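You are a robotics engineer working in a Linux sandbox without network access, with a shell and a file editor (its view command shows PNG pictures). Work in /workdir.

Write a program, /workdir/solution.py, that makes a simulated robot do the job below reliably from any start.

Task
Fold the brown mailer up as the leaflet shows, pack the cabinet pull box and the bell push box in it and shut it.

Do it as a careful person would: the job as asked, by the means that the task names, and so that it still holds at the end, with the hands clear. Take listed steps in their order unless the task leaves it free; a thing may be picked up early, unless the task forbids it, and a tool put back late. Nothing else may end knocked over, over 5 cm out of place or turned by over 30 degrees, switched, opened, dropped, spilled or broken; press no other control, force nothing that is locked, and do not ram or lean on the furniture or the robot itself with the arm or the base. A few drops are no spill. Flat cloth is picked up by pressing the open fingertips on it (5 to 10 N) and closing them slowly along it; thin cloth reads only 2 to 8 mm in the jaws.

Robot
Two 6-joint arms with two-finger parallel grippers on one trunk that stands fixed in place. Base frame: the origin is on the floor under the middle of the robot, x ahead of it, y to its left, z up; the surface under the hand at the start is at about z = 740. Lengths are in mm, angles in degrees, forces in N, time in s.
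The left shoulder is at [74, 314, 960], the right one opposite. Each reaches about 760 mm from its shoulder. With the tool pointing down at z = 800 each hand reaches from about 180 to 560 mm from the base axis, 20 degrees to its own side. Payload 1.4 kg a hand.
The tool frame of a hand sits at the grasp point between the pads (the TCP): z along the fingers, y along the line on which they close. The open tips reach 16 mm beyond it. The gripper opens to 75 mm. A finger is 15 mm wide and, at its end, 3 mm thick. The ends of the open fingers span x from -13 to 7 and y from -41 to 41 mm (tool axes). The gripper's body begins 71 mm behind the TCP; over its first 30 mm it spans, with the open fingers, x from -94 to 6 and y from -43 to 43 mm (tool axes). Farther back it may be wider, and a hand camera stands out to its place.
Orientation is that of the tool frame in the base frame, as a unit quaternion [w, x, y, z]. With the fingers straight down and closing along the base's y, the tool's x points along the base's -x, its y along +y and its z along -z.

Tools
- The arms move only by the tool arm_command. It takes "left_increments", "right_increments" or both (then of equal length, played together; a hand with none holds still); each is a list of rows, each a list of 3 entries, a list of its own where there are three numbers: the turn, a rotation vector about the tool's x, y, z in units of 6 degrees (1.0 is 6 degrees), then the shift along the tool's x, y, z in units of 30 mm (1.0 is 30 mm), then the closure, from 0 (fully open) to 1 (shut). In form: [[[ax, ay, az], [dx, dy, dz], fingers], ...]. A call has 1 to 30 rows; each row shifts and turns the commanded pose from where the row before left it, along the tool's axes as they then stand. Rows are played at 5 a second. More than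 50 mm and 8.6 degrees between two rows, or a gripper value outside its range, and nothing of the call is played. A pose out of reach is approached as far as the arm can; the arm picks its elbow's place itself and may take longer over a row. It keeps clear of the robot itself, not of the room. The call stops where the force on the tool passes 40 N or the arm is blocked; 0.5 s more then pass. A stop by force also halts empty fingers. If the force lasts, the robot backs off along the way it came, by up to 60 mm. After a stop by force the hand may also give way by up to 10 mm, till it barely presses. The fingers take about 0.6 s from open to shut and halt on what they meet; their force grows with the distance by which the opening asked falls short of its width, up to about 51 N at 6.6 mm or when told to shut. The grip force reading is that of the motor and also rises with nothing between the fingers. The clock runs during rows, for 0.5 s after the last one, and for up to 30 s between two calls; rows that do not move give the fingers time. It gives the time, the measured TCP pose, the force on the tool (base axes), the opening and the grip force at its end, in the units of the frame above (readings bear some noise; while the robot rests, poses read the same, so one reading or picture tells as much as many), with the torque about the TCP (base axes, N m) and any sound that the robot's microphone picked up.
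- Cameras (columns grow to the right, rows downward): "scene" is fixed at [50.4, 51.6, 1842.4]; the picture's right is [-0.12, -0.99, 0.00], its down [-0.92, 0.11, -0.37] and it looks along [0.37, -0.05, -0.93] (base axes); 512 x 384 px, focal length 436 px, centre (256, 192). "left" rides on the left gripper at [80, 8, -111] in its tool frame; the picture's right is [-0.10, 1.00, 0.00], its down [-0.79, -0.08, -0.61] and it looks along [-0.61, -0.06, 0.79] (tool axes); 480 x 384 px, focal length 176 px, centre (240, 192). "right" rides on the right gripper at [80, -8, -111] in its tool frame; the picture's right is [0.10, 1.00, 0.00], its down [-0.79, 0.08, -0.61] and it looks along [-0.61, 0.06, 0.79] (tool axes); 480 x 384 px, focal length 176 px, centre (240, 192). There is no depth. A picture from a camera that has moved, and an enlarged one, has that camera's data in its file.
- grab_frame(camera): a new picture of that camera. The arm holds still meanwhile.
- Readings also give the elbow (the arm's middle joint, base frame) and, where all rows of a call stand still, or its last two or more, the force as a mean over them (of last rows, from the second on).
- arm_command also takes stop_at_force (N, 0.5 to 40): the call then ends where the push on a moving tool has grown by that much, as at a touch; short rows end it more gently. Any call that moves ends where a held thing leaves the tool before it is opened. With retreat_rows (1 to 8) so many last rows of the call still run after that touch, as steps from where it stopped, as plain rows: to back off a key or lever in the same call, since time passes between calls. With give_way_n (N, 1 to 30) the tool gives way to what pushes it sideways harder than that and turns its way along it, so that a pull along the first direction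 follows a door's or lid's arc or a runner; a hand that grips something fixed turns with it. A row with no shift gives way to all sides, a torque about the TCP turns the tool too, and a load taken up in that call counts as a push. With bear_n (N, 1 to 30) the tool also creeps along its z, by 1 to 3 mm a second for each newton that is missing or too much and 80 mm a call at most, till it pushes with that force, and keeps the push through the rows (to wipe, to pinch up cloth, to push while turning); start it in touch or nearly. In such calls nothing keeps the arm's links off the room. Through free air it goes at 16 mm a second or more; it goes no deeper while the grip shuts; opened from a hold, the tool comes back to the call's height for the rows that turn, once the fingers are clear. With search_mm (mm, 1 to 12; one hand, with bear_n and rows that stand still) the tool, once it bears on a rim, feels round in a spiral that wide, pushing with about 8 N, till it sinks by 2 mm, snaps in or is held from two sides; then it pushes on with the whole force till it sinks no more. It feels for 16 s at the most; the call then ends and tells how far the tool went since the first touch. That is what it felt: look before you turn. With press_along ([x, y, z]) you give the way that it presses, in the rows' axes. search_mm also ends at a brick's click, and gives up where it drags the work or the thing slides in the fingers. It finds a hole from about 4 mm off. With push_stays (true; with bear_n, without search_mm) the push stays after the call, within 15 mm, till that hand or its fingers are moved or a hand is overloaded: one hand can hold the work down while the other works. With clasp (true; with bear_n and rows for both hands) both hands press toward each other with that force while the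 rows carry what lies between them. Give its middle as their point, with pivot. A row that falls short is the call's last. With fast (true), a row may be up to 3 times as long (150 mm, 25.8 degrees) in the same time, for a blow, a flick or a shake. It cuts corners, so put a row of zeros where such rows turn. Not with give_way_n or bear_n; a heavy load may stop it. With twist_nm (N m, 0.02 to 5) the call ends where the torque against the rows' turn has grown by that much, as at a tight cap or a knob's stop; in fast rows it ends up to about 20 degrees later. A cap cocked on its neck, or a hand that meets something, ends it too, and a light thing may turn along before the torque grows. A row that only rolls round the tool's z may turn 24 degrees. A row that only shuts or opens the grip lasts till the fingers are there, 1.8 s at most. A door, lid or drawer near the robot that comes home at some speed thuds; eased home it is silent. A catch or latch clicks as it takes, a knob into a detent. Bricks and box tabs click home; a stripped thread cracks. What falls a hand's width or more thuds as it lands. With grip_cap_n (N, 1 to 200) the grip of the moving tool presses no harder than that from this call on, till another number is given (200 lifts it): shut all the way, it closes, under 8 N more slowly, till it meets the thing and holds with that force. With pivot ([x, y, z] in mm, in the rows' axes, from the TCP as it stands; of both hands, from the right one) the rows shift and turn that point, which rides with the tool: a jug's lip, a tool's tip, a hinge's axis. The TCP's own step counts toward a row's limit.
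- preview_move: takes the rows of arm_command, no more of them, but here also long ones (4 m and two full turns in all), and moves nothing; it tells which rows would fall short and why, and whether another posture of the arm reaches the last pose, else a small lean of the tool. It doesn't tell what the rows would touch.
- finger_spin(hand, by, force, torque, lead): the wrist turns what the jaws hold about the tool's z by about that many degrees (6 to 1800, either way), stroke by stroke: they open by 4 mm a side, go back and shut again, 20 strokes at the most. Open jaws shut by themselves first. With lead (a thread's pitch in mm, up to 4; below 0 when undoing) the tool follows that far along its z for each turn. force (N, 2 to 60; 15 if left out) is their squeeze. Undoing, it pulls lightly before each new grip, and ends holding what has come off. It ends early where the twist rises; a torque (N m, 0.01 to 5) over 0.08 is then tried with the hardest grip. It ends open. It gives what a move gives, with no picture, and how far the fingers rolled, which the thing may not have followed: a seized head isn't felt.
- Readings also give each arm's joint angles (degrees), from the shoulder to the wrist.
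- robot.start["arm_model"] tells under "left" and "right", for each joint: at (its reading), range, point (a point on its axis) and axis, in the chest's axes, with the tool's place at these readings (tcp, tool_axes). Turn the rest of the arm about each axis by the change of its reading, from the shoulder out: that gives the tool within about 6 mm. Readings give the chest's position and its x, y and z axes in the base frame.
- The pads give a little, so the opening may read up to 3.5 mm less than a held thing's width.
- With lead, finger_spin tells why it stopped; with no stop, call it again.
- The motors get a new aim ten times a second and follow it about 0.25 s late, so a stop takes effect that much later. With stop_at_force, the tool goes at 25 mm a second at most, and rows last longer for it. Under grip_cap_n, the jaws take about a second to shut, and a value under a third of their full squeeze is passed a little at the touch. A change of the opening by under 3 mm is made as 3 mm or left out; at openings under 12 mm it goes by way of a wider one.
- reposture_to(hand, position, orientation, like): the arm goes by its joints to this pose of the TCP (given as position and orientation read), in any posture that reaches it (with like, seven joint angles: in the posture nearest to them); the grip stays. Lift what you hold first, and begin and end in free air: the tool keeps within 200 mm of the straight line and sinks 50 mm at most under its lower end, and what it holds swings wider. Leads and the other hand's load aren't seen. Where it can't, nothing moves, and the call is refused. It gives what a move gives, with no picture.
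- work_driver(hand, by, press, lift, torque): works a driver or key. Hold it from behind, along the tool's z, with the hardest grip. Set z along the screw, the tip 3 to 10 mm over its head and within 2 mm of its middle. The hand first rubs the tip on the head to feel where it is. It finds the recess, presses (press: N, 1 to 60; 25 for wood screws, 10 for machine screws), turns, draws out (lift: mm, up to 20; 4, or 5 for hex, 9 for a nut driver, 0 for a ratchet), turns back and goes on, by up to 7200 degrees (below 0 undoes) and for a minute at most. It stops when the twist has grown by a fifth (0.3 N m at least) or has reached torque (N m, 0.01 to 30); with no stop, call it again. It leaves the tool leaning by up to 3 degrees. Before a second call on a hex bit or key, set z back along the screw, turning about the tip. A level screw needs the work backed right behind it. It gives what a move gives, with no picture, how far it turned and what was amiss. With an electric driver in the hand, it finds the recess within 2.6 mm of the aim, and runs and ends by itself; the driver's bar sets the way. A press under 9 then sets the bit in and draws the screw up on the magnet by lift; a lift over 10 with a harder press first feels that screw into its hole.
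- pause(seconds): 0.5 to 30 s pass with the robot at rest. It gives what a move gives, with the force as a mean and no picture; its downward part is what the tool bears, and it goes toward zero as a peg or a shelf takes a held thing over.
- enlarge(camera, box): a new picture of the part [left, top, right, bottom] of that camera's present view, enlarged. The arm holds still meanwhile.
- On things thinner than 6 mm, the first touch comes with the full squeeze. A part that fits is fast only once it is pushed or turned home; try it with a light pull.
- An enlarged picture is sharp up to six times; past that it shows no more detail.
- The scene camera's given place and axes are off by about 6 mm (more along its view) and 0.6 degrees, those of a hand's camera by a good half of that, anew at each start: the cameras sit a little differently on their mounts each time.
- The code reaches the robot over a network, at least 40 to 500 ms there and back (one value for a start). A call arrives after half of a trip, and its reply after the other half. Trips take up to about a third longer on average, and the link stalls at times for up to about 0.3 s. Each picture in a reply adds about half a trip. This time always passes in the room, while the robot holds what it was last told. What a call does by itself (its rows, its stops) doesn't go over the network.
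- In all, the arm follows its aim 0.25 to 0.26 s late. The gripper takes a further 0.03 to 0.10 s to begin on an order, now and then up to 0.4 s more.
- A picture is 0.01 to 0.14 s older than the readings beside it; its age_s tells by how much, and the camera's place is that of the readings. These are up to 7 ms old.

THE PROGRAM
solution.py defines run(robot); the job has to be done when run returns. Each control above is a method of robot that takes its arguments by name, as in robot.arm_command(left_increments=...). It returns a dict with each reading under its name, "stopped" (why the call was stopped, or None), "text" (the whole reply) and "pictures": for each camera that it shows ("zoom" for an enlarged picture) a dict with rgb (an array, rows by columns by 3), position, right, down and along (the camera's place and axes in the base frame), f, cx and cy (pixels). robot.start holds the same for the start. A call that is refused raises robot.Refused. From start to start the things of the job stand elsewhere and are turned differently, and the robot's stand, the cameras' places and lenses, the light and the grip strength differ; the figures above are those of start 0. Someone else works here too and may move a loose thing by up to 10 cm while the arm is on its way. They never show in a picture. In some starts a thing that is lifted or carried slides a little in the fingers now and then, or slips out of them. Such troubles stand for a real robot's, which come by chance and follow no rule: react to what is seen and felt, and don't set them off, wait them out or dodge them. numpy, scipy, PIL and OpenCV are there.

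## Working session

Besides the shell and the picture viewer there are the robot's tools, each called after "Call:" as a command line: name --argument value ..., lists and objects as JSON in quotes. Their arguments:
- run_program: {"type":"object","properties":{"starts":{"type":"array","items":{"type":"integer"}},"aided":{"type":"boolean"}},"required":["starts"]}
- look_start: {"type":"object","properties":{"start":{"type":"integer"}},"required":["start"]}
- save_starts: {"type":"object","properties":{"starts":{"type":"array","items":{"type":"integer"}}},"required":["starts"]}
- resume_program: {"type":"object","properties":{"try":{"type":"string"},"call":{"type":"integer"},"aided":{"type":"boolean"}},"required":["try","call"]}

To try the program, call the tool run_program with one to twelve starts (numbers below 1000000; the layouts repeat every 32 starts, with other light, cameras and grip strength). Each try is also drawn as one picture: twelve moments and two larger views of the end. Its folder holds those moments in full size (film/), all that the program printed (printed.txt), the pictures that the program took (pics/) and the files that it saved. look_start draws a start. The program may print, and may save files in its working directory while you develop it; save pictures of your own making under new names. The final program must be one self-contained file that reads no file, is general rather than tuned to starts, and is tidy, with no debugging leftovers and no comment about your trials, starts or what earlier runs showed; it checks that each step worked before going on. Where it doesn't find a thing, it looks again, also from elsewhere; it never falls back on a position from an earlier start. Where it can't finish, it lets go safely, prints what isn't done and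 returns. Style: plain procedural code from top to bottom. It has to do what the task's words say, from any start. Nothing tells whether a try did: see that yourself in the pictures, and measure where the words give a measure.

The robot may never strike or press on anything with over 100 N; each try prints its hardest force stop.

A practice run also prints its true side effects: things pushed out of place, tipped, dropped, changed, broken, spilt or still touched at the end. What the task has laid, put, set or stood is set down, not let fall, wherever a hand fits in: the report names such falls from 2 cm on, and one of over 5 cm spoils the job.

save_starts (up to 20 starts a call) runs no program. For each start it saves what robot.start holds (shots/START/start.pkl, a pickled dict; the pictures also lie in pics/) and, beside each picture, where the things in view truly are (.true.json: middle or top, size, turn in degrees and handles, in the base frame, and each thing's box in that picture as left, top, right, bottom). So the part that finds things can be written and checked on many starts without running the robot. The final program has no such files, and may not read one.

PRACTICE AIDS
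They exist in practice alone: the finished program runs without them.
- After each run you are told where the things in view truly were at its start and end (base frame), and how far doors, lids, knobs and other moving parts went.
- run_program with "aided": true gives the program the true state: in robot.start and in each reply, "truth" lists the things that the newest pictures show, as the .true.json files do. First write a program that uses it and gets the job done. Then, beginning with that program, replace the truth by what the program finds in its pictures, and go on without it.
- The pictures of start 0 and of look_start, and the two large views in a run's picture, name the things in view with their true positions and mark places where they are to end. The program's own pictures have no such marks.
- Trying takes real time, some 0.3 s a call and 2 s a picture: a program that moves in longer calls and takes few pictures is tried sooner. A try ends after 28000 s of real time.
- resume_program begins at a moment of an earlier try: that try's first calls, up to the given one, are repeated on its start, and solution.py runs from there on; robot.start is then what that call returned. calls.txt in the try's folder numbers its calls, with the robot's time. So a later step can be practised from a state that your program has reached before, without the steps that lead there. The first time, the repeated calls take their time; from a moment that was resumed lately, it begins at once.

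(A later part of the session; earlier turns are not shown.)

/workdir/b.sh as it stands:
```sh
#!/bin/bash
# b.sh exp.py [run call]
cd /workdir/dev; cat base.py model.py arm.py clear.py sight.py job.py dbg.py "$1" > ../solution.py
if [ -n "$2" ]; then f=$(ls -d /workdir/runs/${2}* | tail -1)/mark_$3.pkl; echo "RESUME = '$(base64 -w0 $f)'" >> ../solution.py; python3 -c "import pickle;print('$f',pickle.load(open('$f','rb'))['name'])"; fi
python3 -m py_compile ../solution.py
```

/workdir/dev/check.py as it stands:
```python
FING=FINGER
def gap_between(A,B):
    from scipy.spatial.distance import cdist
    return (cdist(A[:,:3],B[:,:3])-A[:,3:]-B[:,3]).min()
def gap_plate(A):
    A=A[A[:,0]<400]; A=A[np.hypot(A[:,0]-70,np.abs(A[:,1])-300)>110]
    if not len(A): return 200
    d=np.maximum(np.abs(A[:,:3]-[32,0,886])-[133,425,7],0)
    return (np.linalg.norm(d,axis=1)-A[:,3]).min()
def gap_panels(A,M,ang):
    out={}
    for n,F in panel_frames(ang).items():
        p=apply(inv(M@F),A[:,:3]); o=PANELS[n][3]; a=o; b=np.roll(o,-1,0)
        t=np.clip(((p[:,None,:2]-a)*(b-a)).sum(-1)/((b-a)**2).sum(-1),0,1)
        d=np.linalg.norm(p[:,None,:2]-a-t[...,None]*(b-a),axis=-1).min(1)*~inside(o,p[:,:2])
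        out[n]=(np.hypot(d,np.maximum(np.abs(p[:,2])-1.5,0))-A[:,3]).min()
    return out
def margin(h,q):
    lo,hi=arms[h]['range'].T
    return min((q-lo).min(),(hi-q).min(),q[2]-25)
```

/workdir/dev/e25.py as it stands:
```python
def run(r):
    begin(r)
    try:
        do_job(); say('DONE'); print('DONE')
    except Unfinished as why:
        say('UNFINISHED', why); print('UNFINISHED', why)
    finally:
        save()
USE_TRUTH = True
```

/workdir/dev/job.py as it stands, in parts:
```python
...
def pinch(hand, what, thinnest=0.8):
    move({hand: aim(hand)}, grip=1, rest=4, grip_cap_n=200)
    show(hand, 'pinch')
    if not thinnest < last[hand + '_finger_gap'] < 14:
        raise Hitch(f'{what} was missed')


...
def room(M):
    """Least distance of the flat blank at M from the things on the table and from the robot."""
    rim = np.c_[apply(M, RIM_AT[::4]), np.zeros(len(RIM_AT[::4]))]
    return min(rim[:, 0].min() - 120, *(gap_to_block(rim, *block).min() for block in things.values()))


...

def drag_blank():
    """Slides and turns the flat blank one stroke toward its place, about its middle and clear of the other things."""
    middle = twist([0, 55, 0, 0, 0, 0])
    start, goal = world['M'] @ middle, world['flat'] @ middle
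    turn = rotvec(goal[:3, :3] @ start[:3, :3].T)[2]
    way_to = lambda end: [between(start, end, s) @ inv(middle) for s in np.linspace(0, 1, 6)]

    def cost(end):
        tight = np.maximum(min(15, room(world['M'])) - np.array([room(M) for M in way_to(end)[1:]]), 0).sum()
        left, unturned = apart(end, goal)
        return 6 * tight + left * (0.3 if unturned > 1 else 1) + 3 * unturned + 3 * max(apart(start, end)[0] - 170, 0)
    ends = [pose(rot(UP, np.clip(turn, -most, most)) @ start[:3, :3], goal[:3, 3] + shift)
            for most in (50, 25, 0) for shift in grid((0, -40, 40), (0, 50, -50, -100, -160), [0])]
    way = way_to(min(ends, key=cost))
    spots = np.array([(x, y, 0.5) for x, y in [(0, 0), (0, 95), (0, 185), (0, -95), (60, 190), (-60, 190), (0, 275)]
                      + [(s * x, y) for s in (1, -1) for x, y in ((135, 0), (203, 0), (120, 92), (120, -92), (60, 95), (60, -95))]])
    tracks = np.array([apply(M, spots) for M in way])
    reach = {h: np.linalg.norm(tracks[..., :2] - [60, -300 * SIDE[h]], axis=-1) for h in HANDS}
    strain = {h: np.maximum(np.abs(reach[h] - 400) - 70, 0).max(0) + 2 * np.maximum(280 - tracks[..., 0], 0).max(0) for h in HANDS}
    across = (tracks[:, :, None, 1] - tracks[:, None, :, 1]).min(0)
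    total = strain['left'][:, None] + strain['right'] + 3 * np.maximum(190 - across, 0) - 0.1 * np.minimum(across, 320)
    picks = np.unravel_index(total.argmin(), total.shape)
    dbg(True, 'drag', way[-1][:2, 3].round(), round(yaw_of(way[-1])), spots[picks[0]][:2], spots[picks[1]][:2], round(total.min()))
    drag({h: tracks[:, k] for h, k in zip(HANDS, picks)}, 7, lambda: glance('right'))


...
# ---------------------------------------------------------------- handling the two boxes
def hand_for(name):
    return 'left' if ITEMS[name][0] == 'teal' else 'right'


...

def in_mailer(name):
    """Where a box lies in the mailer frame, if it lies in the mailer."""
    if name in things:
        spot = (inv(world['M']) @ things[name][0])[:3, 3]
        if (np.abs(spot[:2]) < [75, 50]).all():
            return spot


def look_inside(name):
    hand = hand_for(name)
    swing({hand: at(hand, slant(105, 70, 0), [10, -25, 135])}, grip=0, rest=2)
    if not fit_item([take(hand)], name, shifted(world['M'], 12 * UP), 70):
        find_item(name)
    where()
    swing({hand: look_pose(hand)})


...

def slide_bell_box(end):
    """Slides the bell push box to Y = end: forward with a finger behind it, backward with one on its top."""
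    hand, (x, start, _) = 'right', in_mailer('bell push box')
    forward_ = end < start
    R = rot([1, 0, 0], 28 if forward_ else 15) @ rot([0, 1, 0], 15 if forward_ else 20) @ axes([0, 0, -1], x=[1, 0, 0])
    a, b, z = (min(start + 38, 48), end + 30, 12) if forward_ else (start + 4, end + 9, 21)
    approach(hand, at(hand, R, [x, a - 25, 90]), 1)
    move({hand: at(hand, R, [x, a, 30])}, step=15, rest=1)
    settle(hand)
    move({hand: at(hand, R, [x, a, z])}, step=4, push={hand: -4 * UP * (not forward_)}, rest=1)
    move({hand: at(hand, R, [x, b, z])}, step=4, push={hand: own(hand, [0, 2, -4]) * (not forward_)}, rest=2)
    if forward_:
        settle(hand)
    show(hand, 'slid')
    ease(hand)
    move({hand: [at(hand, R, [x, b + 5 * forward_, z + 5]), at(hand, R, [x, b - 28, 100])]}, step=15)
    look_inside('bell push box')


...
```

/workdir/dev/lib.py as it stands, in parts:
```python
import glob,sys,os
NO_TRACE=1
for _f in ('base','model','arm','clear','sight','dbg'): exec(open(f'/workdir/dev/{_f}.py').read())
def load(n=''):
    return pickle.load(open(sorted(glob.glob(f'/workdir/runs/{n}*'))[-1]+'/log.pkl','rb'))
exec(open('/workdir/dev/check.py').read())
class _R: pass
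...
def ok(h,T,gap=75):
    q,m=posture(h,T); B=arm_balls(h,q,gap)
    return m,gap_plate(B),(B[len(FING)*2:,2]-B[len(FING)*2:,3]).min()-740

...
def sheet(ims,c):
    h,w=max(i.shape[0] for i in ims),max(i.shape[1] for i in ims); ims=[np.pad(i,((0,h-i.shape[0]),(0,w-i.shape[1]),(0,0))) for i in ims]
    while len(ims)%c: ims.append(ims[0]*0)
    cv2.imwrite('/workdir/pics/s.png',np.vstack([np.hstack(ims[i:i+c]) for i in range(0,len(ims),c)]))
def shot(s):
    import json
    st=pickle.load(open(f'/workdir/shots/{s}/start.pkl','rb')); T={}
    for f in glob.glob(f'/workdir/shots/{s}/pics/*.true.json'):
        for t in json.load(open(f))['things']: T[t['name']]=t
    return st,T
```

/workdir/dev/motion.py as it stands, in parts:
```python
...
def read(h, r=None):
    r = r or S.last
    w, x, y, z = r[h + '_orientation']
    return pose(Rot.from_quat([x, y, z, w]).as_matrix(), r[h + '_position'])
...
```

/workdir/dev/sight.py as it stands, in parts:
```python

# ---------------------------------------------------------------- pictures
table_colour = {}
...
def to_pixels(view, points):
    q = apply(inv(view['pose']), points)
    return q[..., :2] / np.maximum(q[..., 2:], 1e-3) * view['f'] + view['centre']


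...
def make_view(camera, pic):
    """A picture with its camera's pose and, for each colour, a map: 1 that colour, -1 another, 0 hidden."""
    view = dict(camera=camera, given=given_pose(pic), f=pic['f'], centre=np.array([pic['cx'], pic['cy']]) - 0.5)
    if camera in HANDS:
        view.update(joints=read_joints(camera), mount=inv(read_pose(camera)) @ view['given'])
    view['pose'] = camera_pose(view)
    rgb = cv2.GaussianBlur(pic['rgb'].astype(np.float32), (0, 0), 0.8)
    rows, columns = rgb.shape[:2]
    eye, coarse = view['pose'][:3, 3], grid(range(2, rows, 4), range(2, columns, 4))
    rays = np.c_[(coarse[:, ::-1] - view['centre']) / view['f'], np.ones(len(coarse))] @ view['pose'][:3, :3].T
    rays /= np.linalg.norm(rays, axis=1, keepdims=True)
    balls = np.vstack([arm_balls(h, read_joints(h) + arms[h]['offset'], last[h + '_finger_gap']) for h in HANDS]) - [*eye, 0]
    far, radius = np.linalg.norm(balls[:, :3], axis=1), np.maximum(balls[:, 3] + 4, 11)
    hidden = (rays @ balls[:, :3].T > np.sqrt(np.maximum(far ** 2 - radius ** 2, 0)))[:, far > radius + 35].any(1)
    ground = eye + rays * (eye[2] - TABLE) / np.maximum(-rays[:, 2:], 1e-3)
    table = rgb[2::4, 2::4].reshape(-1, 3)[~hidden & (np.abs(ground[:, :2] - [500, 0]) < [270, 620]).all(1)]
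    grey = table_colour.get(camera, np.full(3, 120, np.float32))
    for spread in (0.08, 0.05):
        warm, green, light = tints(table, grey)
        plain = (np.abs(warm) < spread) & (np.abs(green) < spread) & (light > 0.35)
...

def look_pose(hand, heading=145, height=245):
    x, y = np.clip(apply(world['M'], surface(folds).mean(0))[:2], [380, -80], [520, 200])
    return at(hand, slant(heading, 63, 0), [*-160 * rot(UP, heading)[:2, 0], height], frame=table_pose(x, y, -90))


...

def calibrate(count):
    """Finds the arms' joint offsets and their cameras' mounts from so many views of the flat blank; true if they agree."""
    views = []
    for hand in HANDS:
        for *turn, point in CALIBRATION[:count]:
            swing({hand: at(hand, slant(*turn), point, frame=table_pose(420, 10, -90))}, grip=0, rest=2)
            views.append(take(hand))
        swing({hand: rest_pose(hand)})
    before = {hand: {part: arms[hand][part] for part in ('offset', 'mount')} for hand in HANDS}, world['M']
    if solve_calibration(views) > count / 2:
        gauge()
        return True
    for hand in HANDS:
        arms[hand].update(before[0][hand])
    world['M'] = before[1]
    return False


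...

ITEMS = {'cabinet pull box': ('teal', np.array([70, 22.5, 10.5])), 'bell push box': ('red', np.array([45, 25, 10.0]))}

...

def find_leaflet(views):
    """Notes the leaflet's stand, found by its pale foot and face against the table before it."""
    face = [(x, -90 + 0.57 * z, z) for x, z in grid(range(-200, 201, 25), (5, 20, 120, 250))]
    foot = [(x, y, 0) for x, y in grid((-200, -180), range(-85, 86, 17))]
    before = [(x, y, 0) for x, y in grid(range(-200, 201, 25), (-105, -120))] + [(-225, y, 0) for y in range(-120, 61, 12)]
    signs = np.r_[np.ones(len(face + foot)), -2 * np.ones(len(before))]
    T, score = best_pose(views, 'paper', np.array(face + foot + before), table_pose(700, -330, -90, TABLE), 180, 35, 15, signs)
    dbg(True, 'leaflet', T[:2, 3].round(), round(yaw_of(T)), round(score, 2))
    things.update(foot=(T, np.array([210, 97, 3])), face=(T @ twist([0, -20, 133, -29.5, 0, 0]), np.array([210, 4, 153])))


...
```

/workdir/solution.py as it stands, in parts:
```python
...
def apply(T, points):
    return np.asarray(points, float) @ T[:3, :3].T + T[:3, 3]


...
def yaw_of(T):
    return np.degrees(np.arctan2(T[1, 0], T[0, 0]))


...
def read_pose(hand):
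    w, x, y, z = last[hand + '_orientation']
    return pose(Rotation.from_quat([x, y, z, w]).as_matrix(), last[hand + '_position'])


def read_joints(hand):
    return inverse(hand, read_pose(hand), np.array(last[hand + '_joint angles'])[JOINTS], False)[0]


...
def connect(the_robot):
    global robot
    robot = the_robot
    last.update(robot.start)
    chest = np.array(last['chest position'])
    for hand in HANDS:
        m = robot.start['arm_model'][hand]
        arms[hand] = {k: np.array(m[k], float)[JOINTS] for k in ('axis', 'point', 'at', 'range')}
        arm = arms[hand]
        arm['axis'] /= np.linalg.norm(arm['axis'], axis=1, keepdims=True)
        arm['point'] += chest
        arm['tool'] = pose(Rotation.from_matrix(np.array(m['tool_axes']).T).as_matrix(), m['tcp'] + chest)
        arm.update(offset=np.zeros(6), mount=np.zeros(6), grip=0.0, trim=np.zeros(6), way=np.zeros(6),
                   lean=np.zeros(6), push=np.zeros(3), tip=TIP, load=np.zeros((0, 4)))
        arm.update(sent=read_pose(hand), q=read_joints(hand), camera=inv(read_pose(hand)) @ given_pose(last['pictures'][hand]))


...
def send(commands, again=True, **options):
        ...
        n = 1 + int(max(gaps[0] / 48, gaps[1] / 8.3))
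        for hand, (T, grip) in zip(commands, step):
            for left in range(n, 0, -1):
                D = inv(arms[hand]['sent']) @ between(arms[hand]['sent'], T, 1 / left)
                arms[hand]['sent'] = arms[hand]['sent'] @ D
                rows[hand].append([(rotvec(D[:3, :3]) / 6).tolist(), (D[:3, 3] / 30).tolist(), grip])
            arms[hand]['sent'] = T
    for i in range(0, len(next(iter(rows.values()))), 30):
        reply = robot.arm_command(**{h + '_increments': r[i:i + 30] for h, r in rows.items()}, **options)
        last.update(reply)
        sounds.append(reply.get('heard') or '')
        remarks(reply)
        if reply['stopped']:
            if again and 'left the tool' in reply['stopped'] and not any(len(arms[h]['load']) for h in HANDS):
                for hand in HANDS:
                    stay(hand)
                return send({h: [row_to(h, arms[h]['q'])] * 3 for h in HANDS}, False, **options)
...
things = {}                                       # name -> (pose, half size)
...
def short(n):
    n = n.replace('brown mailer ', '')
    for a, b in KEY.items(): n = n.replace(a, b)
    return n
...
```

```bash
cd /workdir && wc -l dev/{base,model,arm,clear,sight,job,dbg,e25}.py solution.py && python3 -c "import pyflakes" 2>&1 | tail -1
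cat > dry.py <<'E'
# kinematic dry run of solution.py with perception stubbed out: dry.py START [-v]
import sys,pickle,runpy,numpy as np,os,json,glob
from scipy.spatial.transform import Rotation as R
st=pickle.load(open(f'/workdir/shots/{sys.argv[1]}/start.pkl','rb')); TR={}
for f in glob.glob(f'/workdir/shots/{sys.argv[1]}/pics/*.true.json'):
    for t in json.load(open(f))['things']: TR[t['name']]=t
os.makedirs(f'/tmp/dry{sys.argv[1]}',exist_ok=True); os.chdir(f'/tmp/dry{sys.argv[1]}')
G=runpy.run_path('/workdir/solution.py',init_globals={'NO_TRACE':1}); g=G['run'].__globals__
exec(open('/workdir/dev/check.py').read(),g)
W=g['world']; TH=g['things']; H=g['HANDS']; step=['']
class Robot:
    class Refused(Exception): pass
    start=st
    def __init__(s):
        s.s={k:v for k,v in st.items() if k not in('pictures','arm_model')}; s.T={}; s.n=0; s.held={h:0 for h in H}
        for h in H:
            w,x,y,z=st[h+'_orientation']; s.T[h]=g['pose'](R.from_quat([x,y,z,w]).as_matrix(),st[h+'_position'])
    def arm_command(s,**k):
        worst=[999]*5; n=max(len(k.get(h+'_increments') or []) for h in H)
        if not hasattr(s,'q'): s.q={h:g['read_joints'](h) for h in H}; s.gap={h:75 for h in H}
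        TT=dict(s.T); hit={}
        for i in range(n):
            for h in H:
                if k.get(h+'_increments'):
                    a,d,f=k[h+'_increments'][i]; TT[h]=TT[h]@g['twist'](np.r_[np.array(d)*30,np.array(a)*6]); s.q[h]=g['inverse'](h,TT[h],s.q[h],False)[0]; s.gap[h]=75*(1-f)
            if i%3==0 or i==n-1:
                B={h:g['arm_balls'](h,s.q[h],s.gap[h]) for h in H}
                for h in H:
                    if k.get(h+'_increments'):
                        A=g['arm_balls'](h,s.q[h]-g['arms'][h]['lean'],s.gap[h])
                        for nm,v in TH.items():
                            if nm in('foot','face') or g['in_mailer'](nm) is None and 'aside' not in step[0] and 'pack' not in step[0]: hit[h[0]+':'+nm[:4]]=min(g['gap_to_block'](A,*v).min()-5,hit.get(h[0]+':'+nm[:4],99))
                        A=A[:len(g['FINGER'])*2+len(g['BODY'])]; A=A[A[:,3]>0]
                        for nm,v in g['gap_panels'](A,W['M'],g['folds']).items(): hit[h[0]+':'+nm]=min(v,hit.get(h[0]+':'+nm,99))
                worst=np.minimum(worst,[g['gap_between'](B['left'],B['right']),min(map(g['gap_plate'],B.values())),g['margin']('left',s.q['left']),g['margin']('right',s.q['right']),999])
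        s.n+=1
        hit={k:round(v) for k,v in hit.items() if v<0}
        fn=[f.function for f in __import__('inspect').stack(0)[2:7] if f.function not in('send','f','<lambda>','see_to','do_job','run','<module>')]
        if hit: print('  !!',step[0],fn,hit)
        if worst[0]<0 or worst[1]<10 or min(worst[2:])<2: print('  !!',step[0],fn,'arms,plate,jl,jr',np.round(worst[:4]),s.q['left'].round() if worst[2]<2 else '',s.q['right'].round() if worst[3]<2 else '')
        for h in H:
            rows=k.get(h+'_increments')
            if not rows: continue
            assert len(rows)<=30
            for a,d,f in rows:
                assert np.linalg.norm(a)*6<=8.6 and np.linalg.norm(d)*30<=50 and 0<=f<=1,(a,d,f)
                s.T[h]=s.T[h]@g['twist'](np.r_[np.array(d)*30,np.array(a)*6])
            if 'grip_cap_n' in k: s.held[h]={12:66,15:48,10:8,200:8}[k['grip_cap_n']]
            if f<1: s.held[h]=0
            q=g['arms'][h]['q']; T=g['forward'](h,q)[0]
            x,y,z,w=R.from_matrix(T[:3,:3]).as_quat(); s.s[h+'_orientation']=[w,x,y,z]; s.s[h+'_position']=list(T[:3,3]); s.s[h+'_joint angles']=list(np.insert(q,2,0)); s.s[h+'_finger_gap']=max(75*(1-f),s.held[h])
        s.s['t']=round(s.s['t']+n*.2+.7,1); return dict(s.s,pictures={},stopped=None,text='',heard='click' if k.get('grip_cap_n')==10 else None)
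    def resume(s,S):
        s.s=dict(S['last']); s.T={h:S['arms'][h]['sent'] for h in H}; s.q={h:S['arms'][h]['q'] for h in H}; s.gap={h:75*(1-S['arms'][h]['grip']) for h in H}
    def reposture_to(s,**k): return dict(s.s)
    def pause(s,seconds): s.s['t']+=seconds; return dict(s.s)
tp=g['table_pose']; TRUE={n:tp(*TR[n]['centre'][:2],TR[n]['yaw'],750) for n in g['ITEMS']}
def mark(n):
    step[0]=n
    if '-v' in sys.argv: print('[',n,round(g['last']['t']))
def look(hands=H):
    g['swing']({h:g['look_pose'](h) for h in hands},grip=0,rest=2); return []
def fit_item(views,name,T,reach): TH[name]=(TRUE[name],g['ITEMS'][name][1]); return True
real={k:g[k] for k in('release','drag','find_leaflet','slide_bell_box','pick','drag_blank')}
def pick(hand,name,*a):
    T=real['pick'](hand,name,*a); TRUE['in hand']=(name,g['inv'](T)@TRUE[name]); return T
def release(hand,gap):
    n,D=TRUE['in hand']; P=g['aim'](hand)@D; TRUE[n]=tp(*P[:2,3],g['yaw_of'](P),750); real['release'](hand,gap)
def drag(tracks,force,check):
    real['drag'](tracks,force,check)
    if len(tracks)==1:
        for h,t in tracks.items():
            n=[n for n in g['ITEMS'] if g['hand_for'](n)==h][0]; TRUE[n]=g['shifted'](TRUE[n],t[-1]-t[0])
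    else:
        a,b=tracks.values(); ang=lambda v:np.degrees(np.arctan2(v[1],v[0])); Rz=g['rot'](g['UP'],ang(a[-1]-b[-1])-ang(a[0]-b[0])); W['M']=g['pose'](Rz,a[-1]-Rz@a[0])@W['M']
def slide(end):
    real['slide_bell_box'](end); n='bell push box'; TRUE[n]=W['M']@g['twist']([5,end,10,0,0,0]); fit_item(0,n,0,0)
def take_stock():
    m=TR['brown mailer']; W['M']=tp(*m['centre'][:2],m['yaw'])
    for n in g['ITEMS']: fit_item(0,n,0,0)
    L=json.load(open('/workdir/dev/leaflets.json'))[sys.argv[1]]; T=tp(*L,740)
    TH.update(foot=(T,np.array([210,97,3])),face=(T@g['twist']([0,-20,133,-29.5,0,0]),np.array([210,4,153])))
    g['survey'](); g['calibrate'](4)
def look_inside(name):
    for n in g['ITEMS']:
        if n in TH and 'packed' in W and n in W['packed']: TRUE[n]=W['M']@W['packed'][n]
    real_inside(name)
real_inside=g['look_inside']
g.update(mark=mark,look=look,glance=lambda h:0,take=lambda *a:0,fit_item=fit_item,solve_calibration=lambda v:9,release=release,drag=drag,pick=pick,take_stock=take_stock,slide_bell_box=slide,save=lambda:0,show=lambda *a:0,where=lambda:0)
r=Robot(); G['run'](r); print('dry ok, t=',r.s['t'],'calls',r.n)
E
cat > t.py <<'E'
exec(open('/workdir/dev/lib.py').read())
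import json
out={}; dbg=lambda *a:0; ims=[]
for s in range(32):
    st,T=shot(s); r=_R(); r.start=st; connect(r); table_colour.clear()
    V=[make_view(c,st['pictures'][c]) for c in ('scene',)]
    find_leaflet(V); L=things['foot'][0]; out[s]=[*L[:2,3].round(),round(yaw_of(L))]
    if 'leaflet' in T: print(s,out[s],T['leaflet']['centre'],T['leaflet']['yaw'])
    im=st['pictures']['scene']['rgb'][...,::-1].copy()
    for k in('foot','face'):
        B,h=things[k]; c=np.array([(-1,-1,-1),(1,-1,-1),(1,1,1),(-1,1,1)])*h
        cv2.polylines(im,[to_pixels(V[0],apply(B,c)).round().astype('i4')],True,(0,0,255),2)
    ims.append(cv2.resize(im,None,fx=.4,fy=.4,interpolation=cv2.INTER_AREA))
sheet(ims,8); json.dump(out,open('dev/leaflets.json','w')); print({k:[int(x) for x in v] for k,v in out.items()})
E
python3 t.py
```

```text
    85 dev/base.py
   107 dev/model.py
   226 dev/arm.py
   141 dev/clear.py
   367 dev/sight.py
   812 dev/job.py
   108 dev/dbg.py
     9 dev/e25.py
  1855 solution.py
  3710 total
ModuleNotFoundError: No module named 'pyflakes'
12 [np.float64(722.0), np.float64(-305.0), -98] [719.0, -298.0, 873.0] -97.0
15 [np.float64(729.0), np.float64(-370.0), -96] [726.0, -380.0, 873.0] -96.0
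19 [np.float64(678.0), np.float64(-455.0), -74] [662.0, -449.0, 873.0] -73.0
23 [np.float64(669.0), np.float64(-270.0), -96] [656.0, -279.0, 873.0] -96.0
27 [np.float64(748.0), np.float64(-394.0), -92] [755.0, -404.0, 873.0] -91.0
31 [np.float64(647.0), np.float64(-322.0), -78] [645.0, -328.0, 873.0] -77.0
{0: [711, -363, -86], 1: [810, -287, -102], 2: [723, -272, -97], 3: [699, -218, -96], 4: [735, -420, -99], 5: [691, -282, -103], 6: [753, -470, -91], 7: [675, -356, -81], 8: [597, -255, -107], 9: [712, -279, -93], 10: [710, -446, -90], 11: [732, -411, -88], 12: [722, -305, -98], 13: [727, -231, -89], 14: [716, -269, -90], 15: [729, -370, -96], 16: [648, -426, -94], 17: [699, -417, -92], 18: [696, -316, -100], 19: [678, -455, -74], 20: [680, -450, -90], 21: [687, -328, -105], 22: [713, -449, -96], 23: [669, -270, -96], 24: [704, -390, -88], 25: [776, -344, -87], 26: [704, -436, -94], 27: [748, -394, -92], 28: [774, -277, -100], 29: [671, -393, -105], 30: [672, -224, -77], 31: [647, -322, -78]}
```

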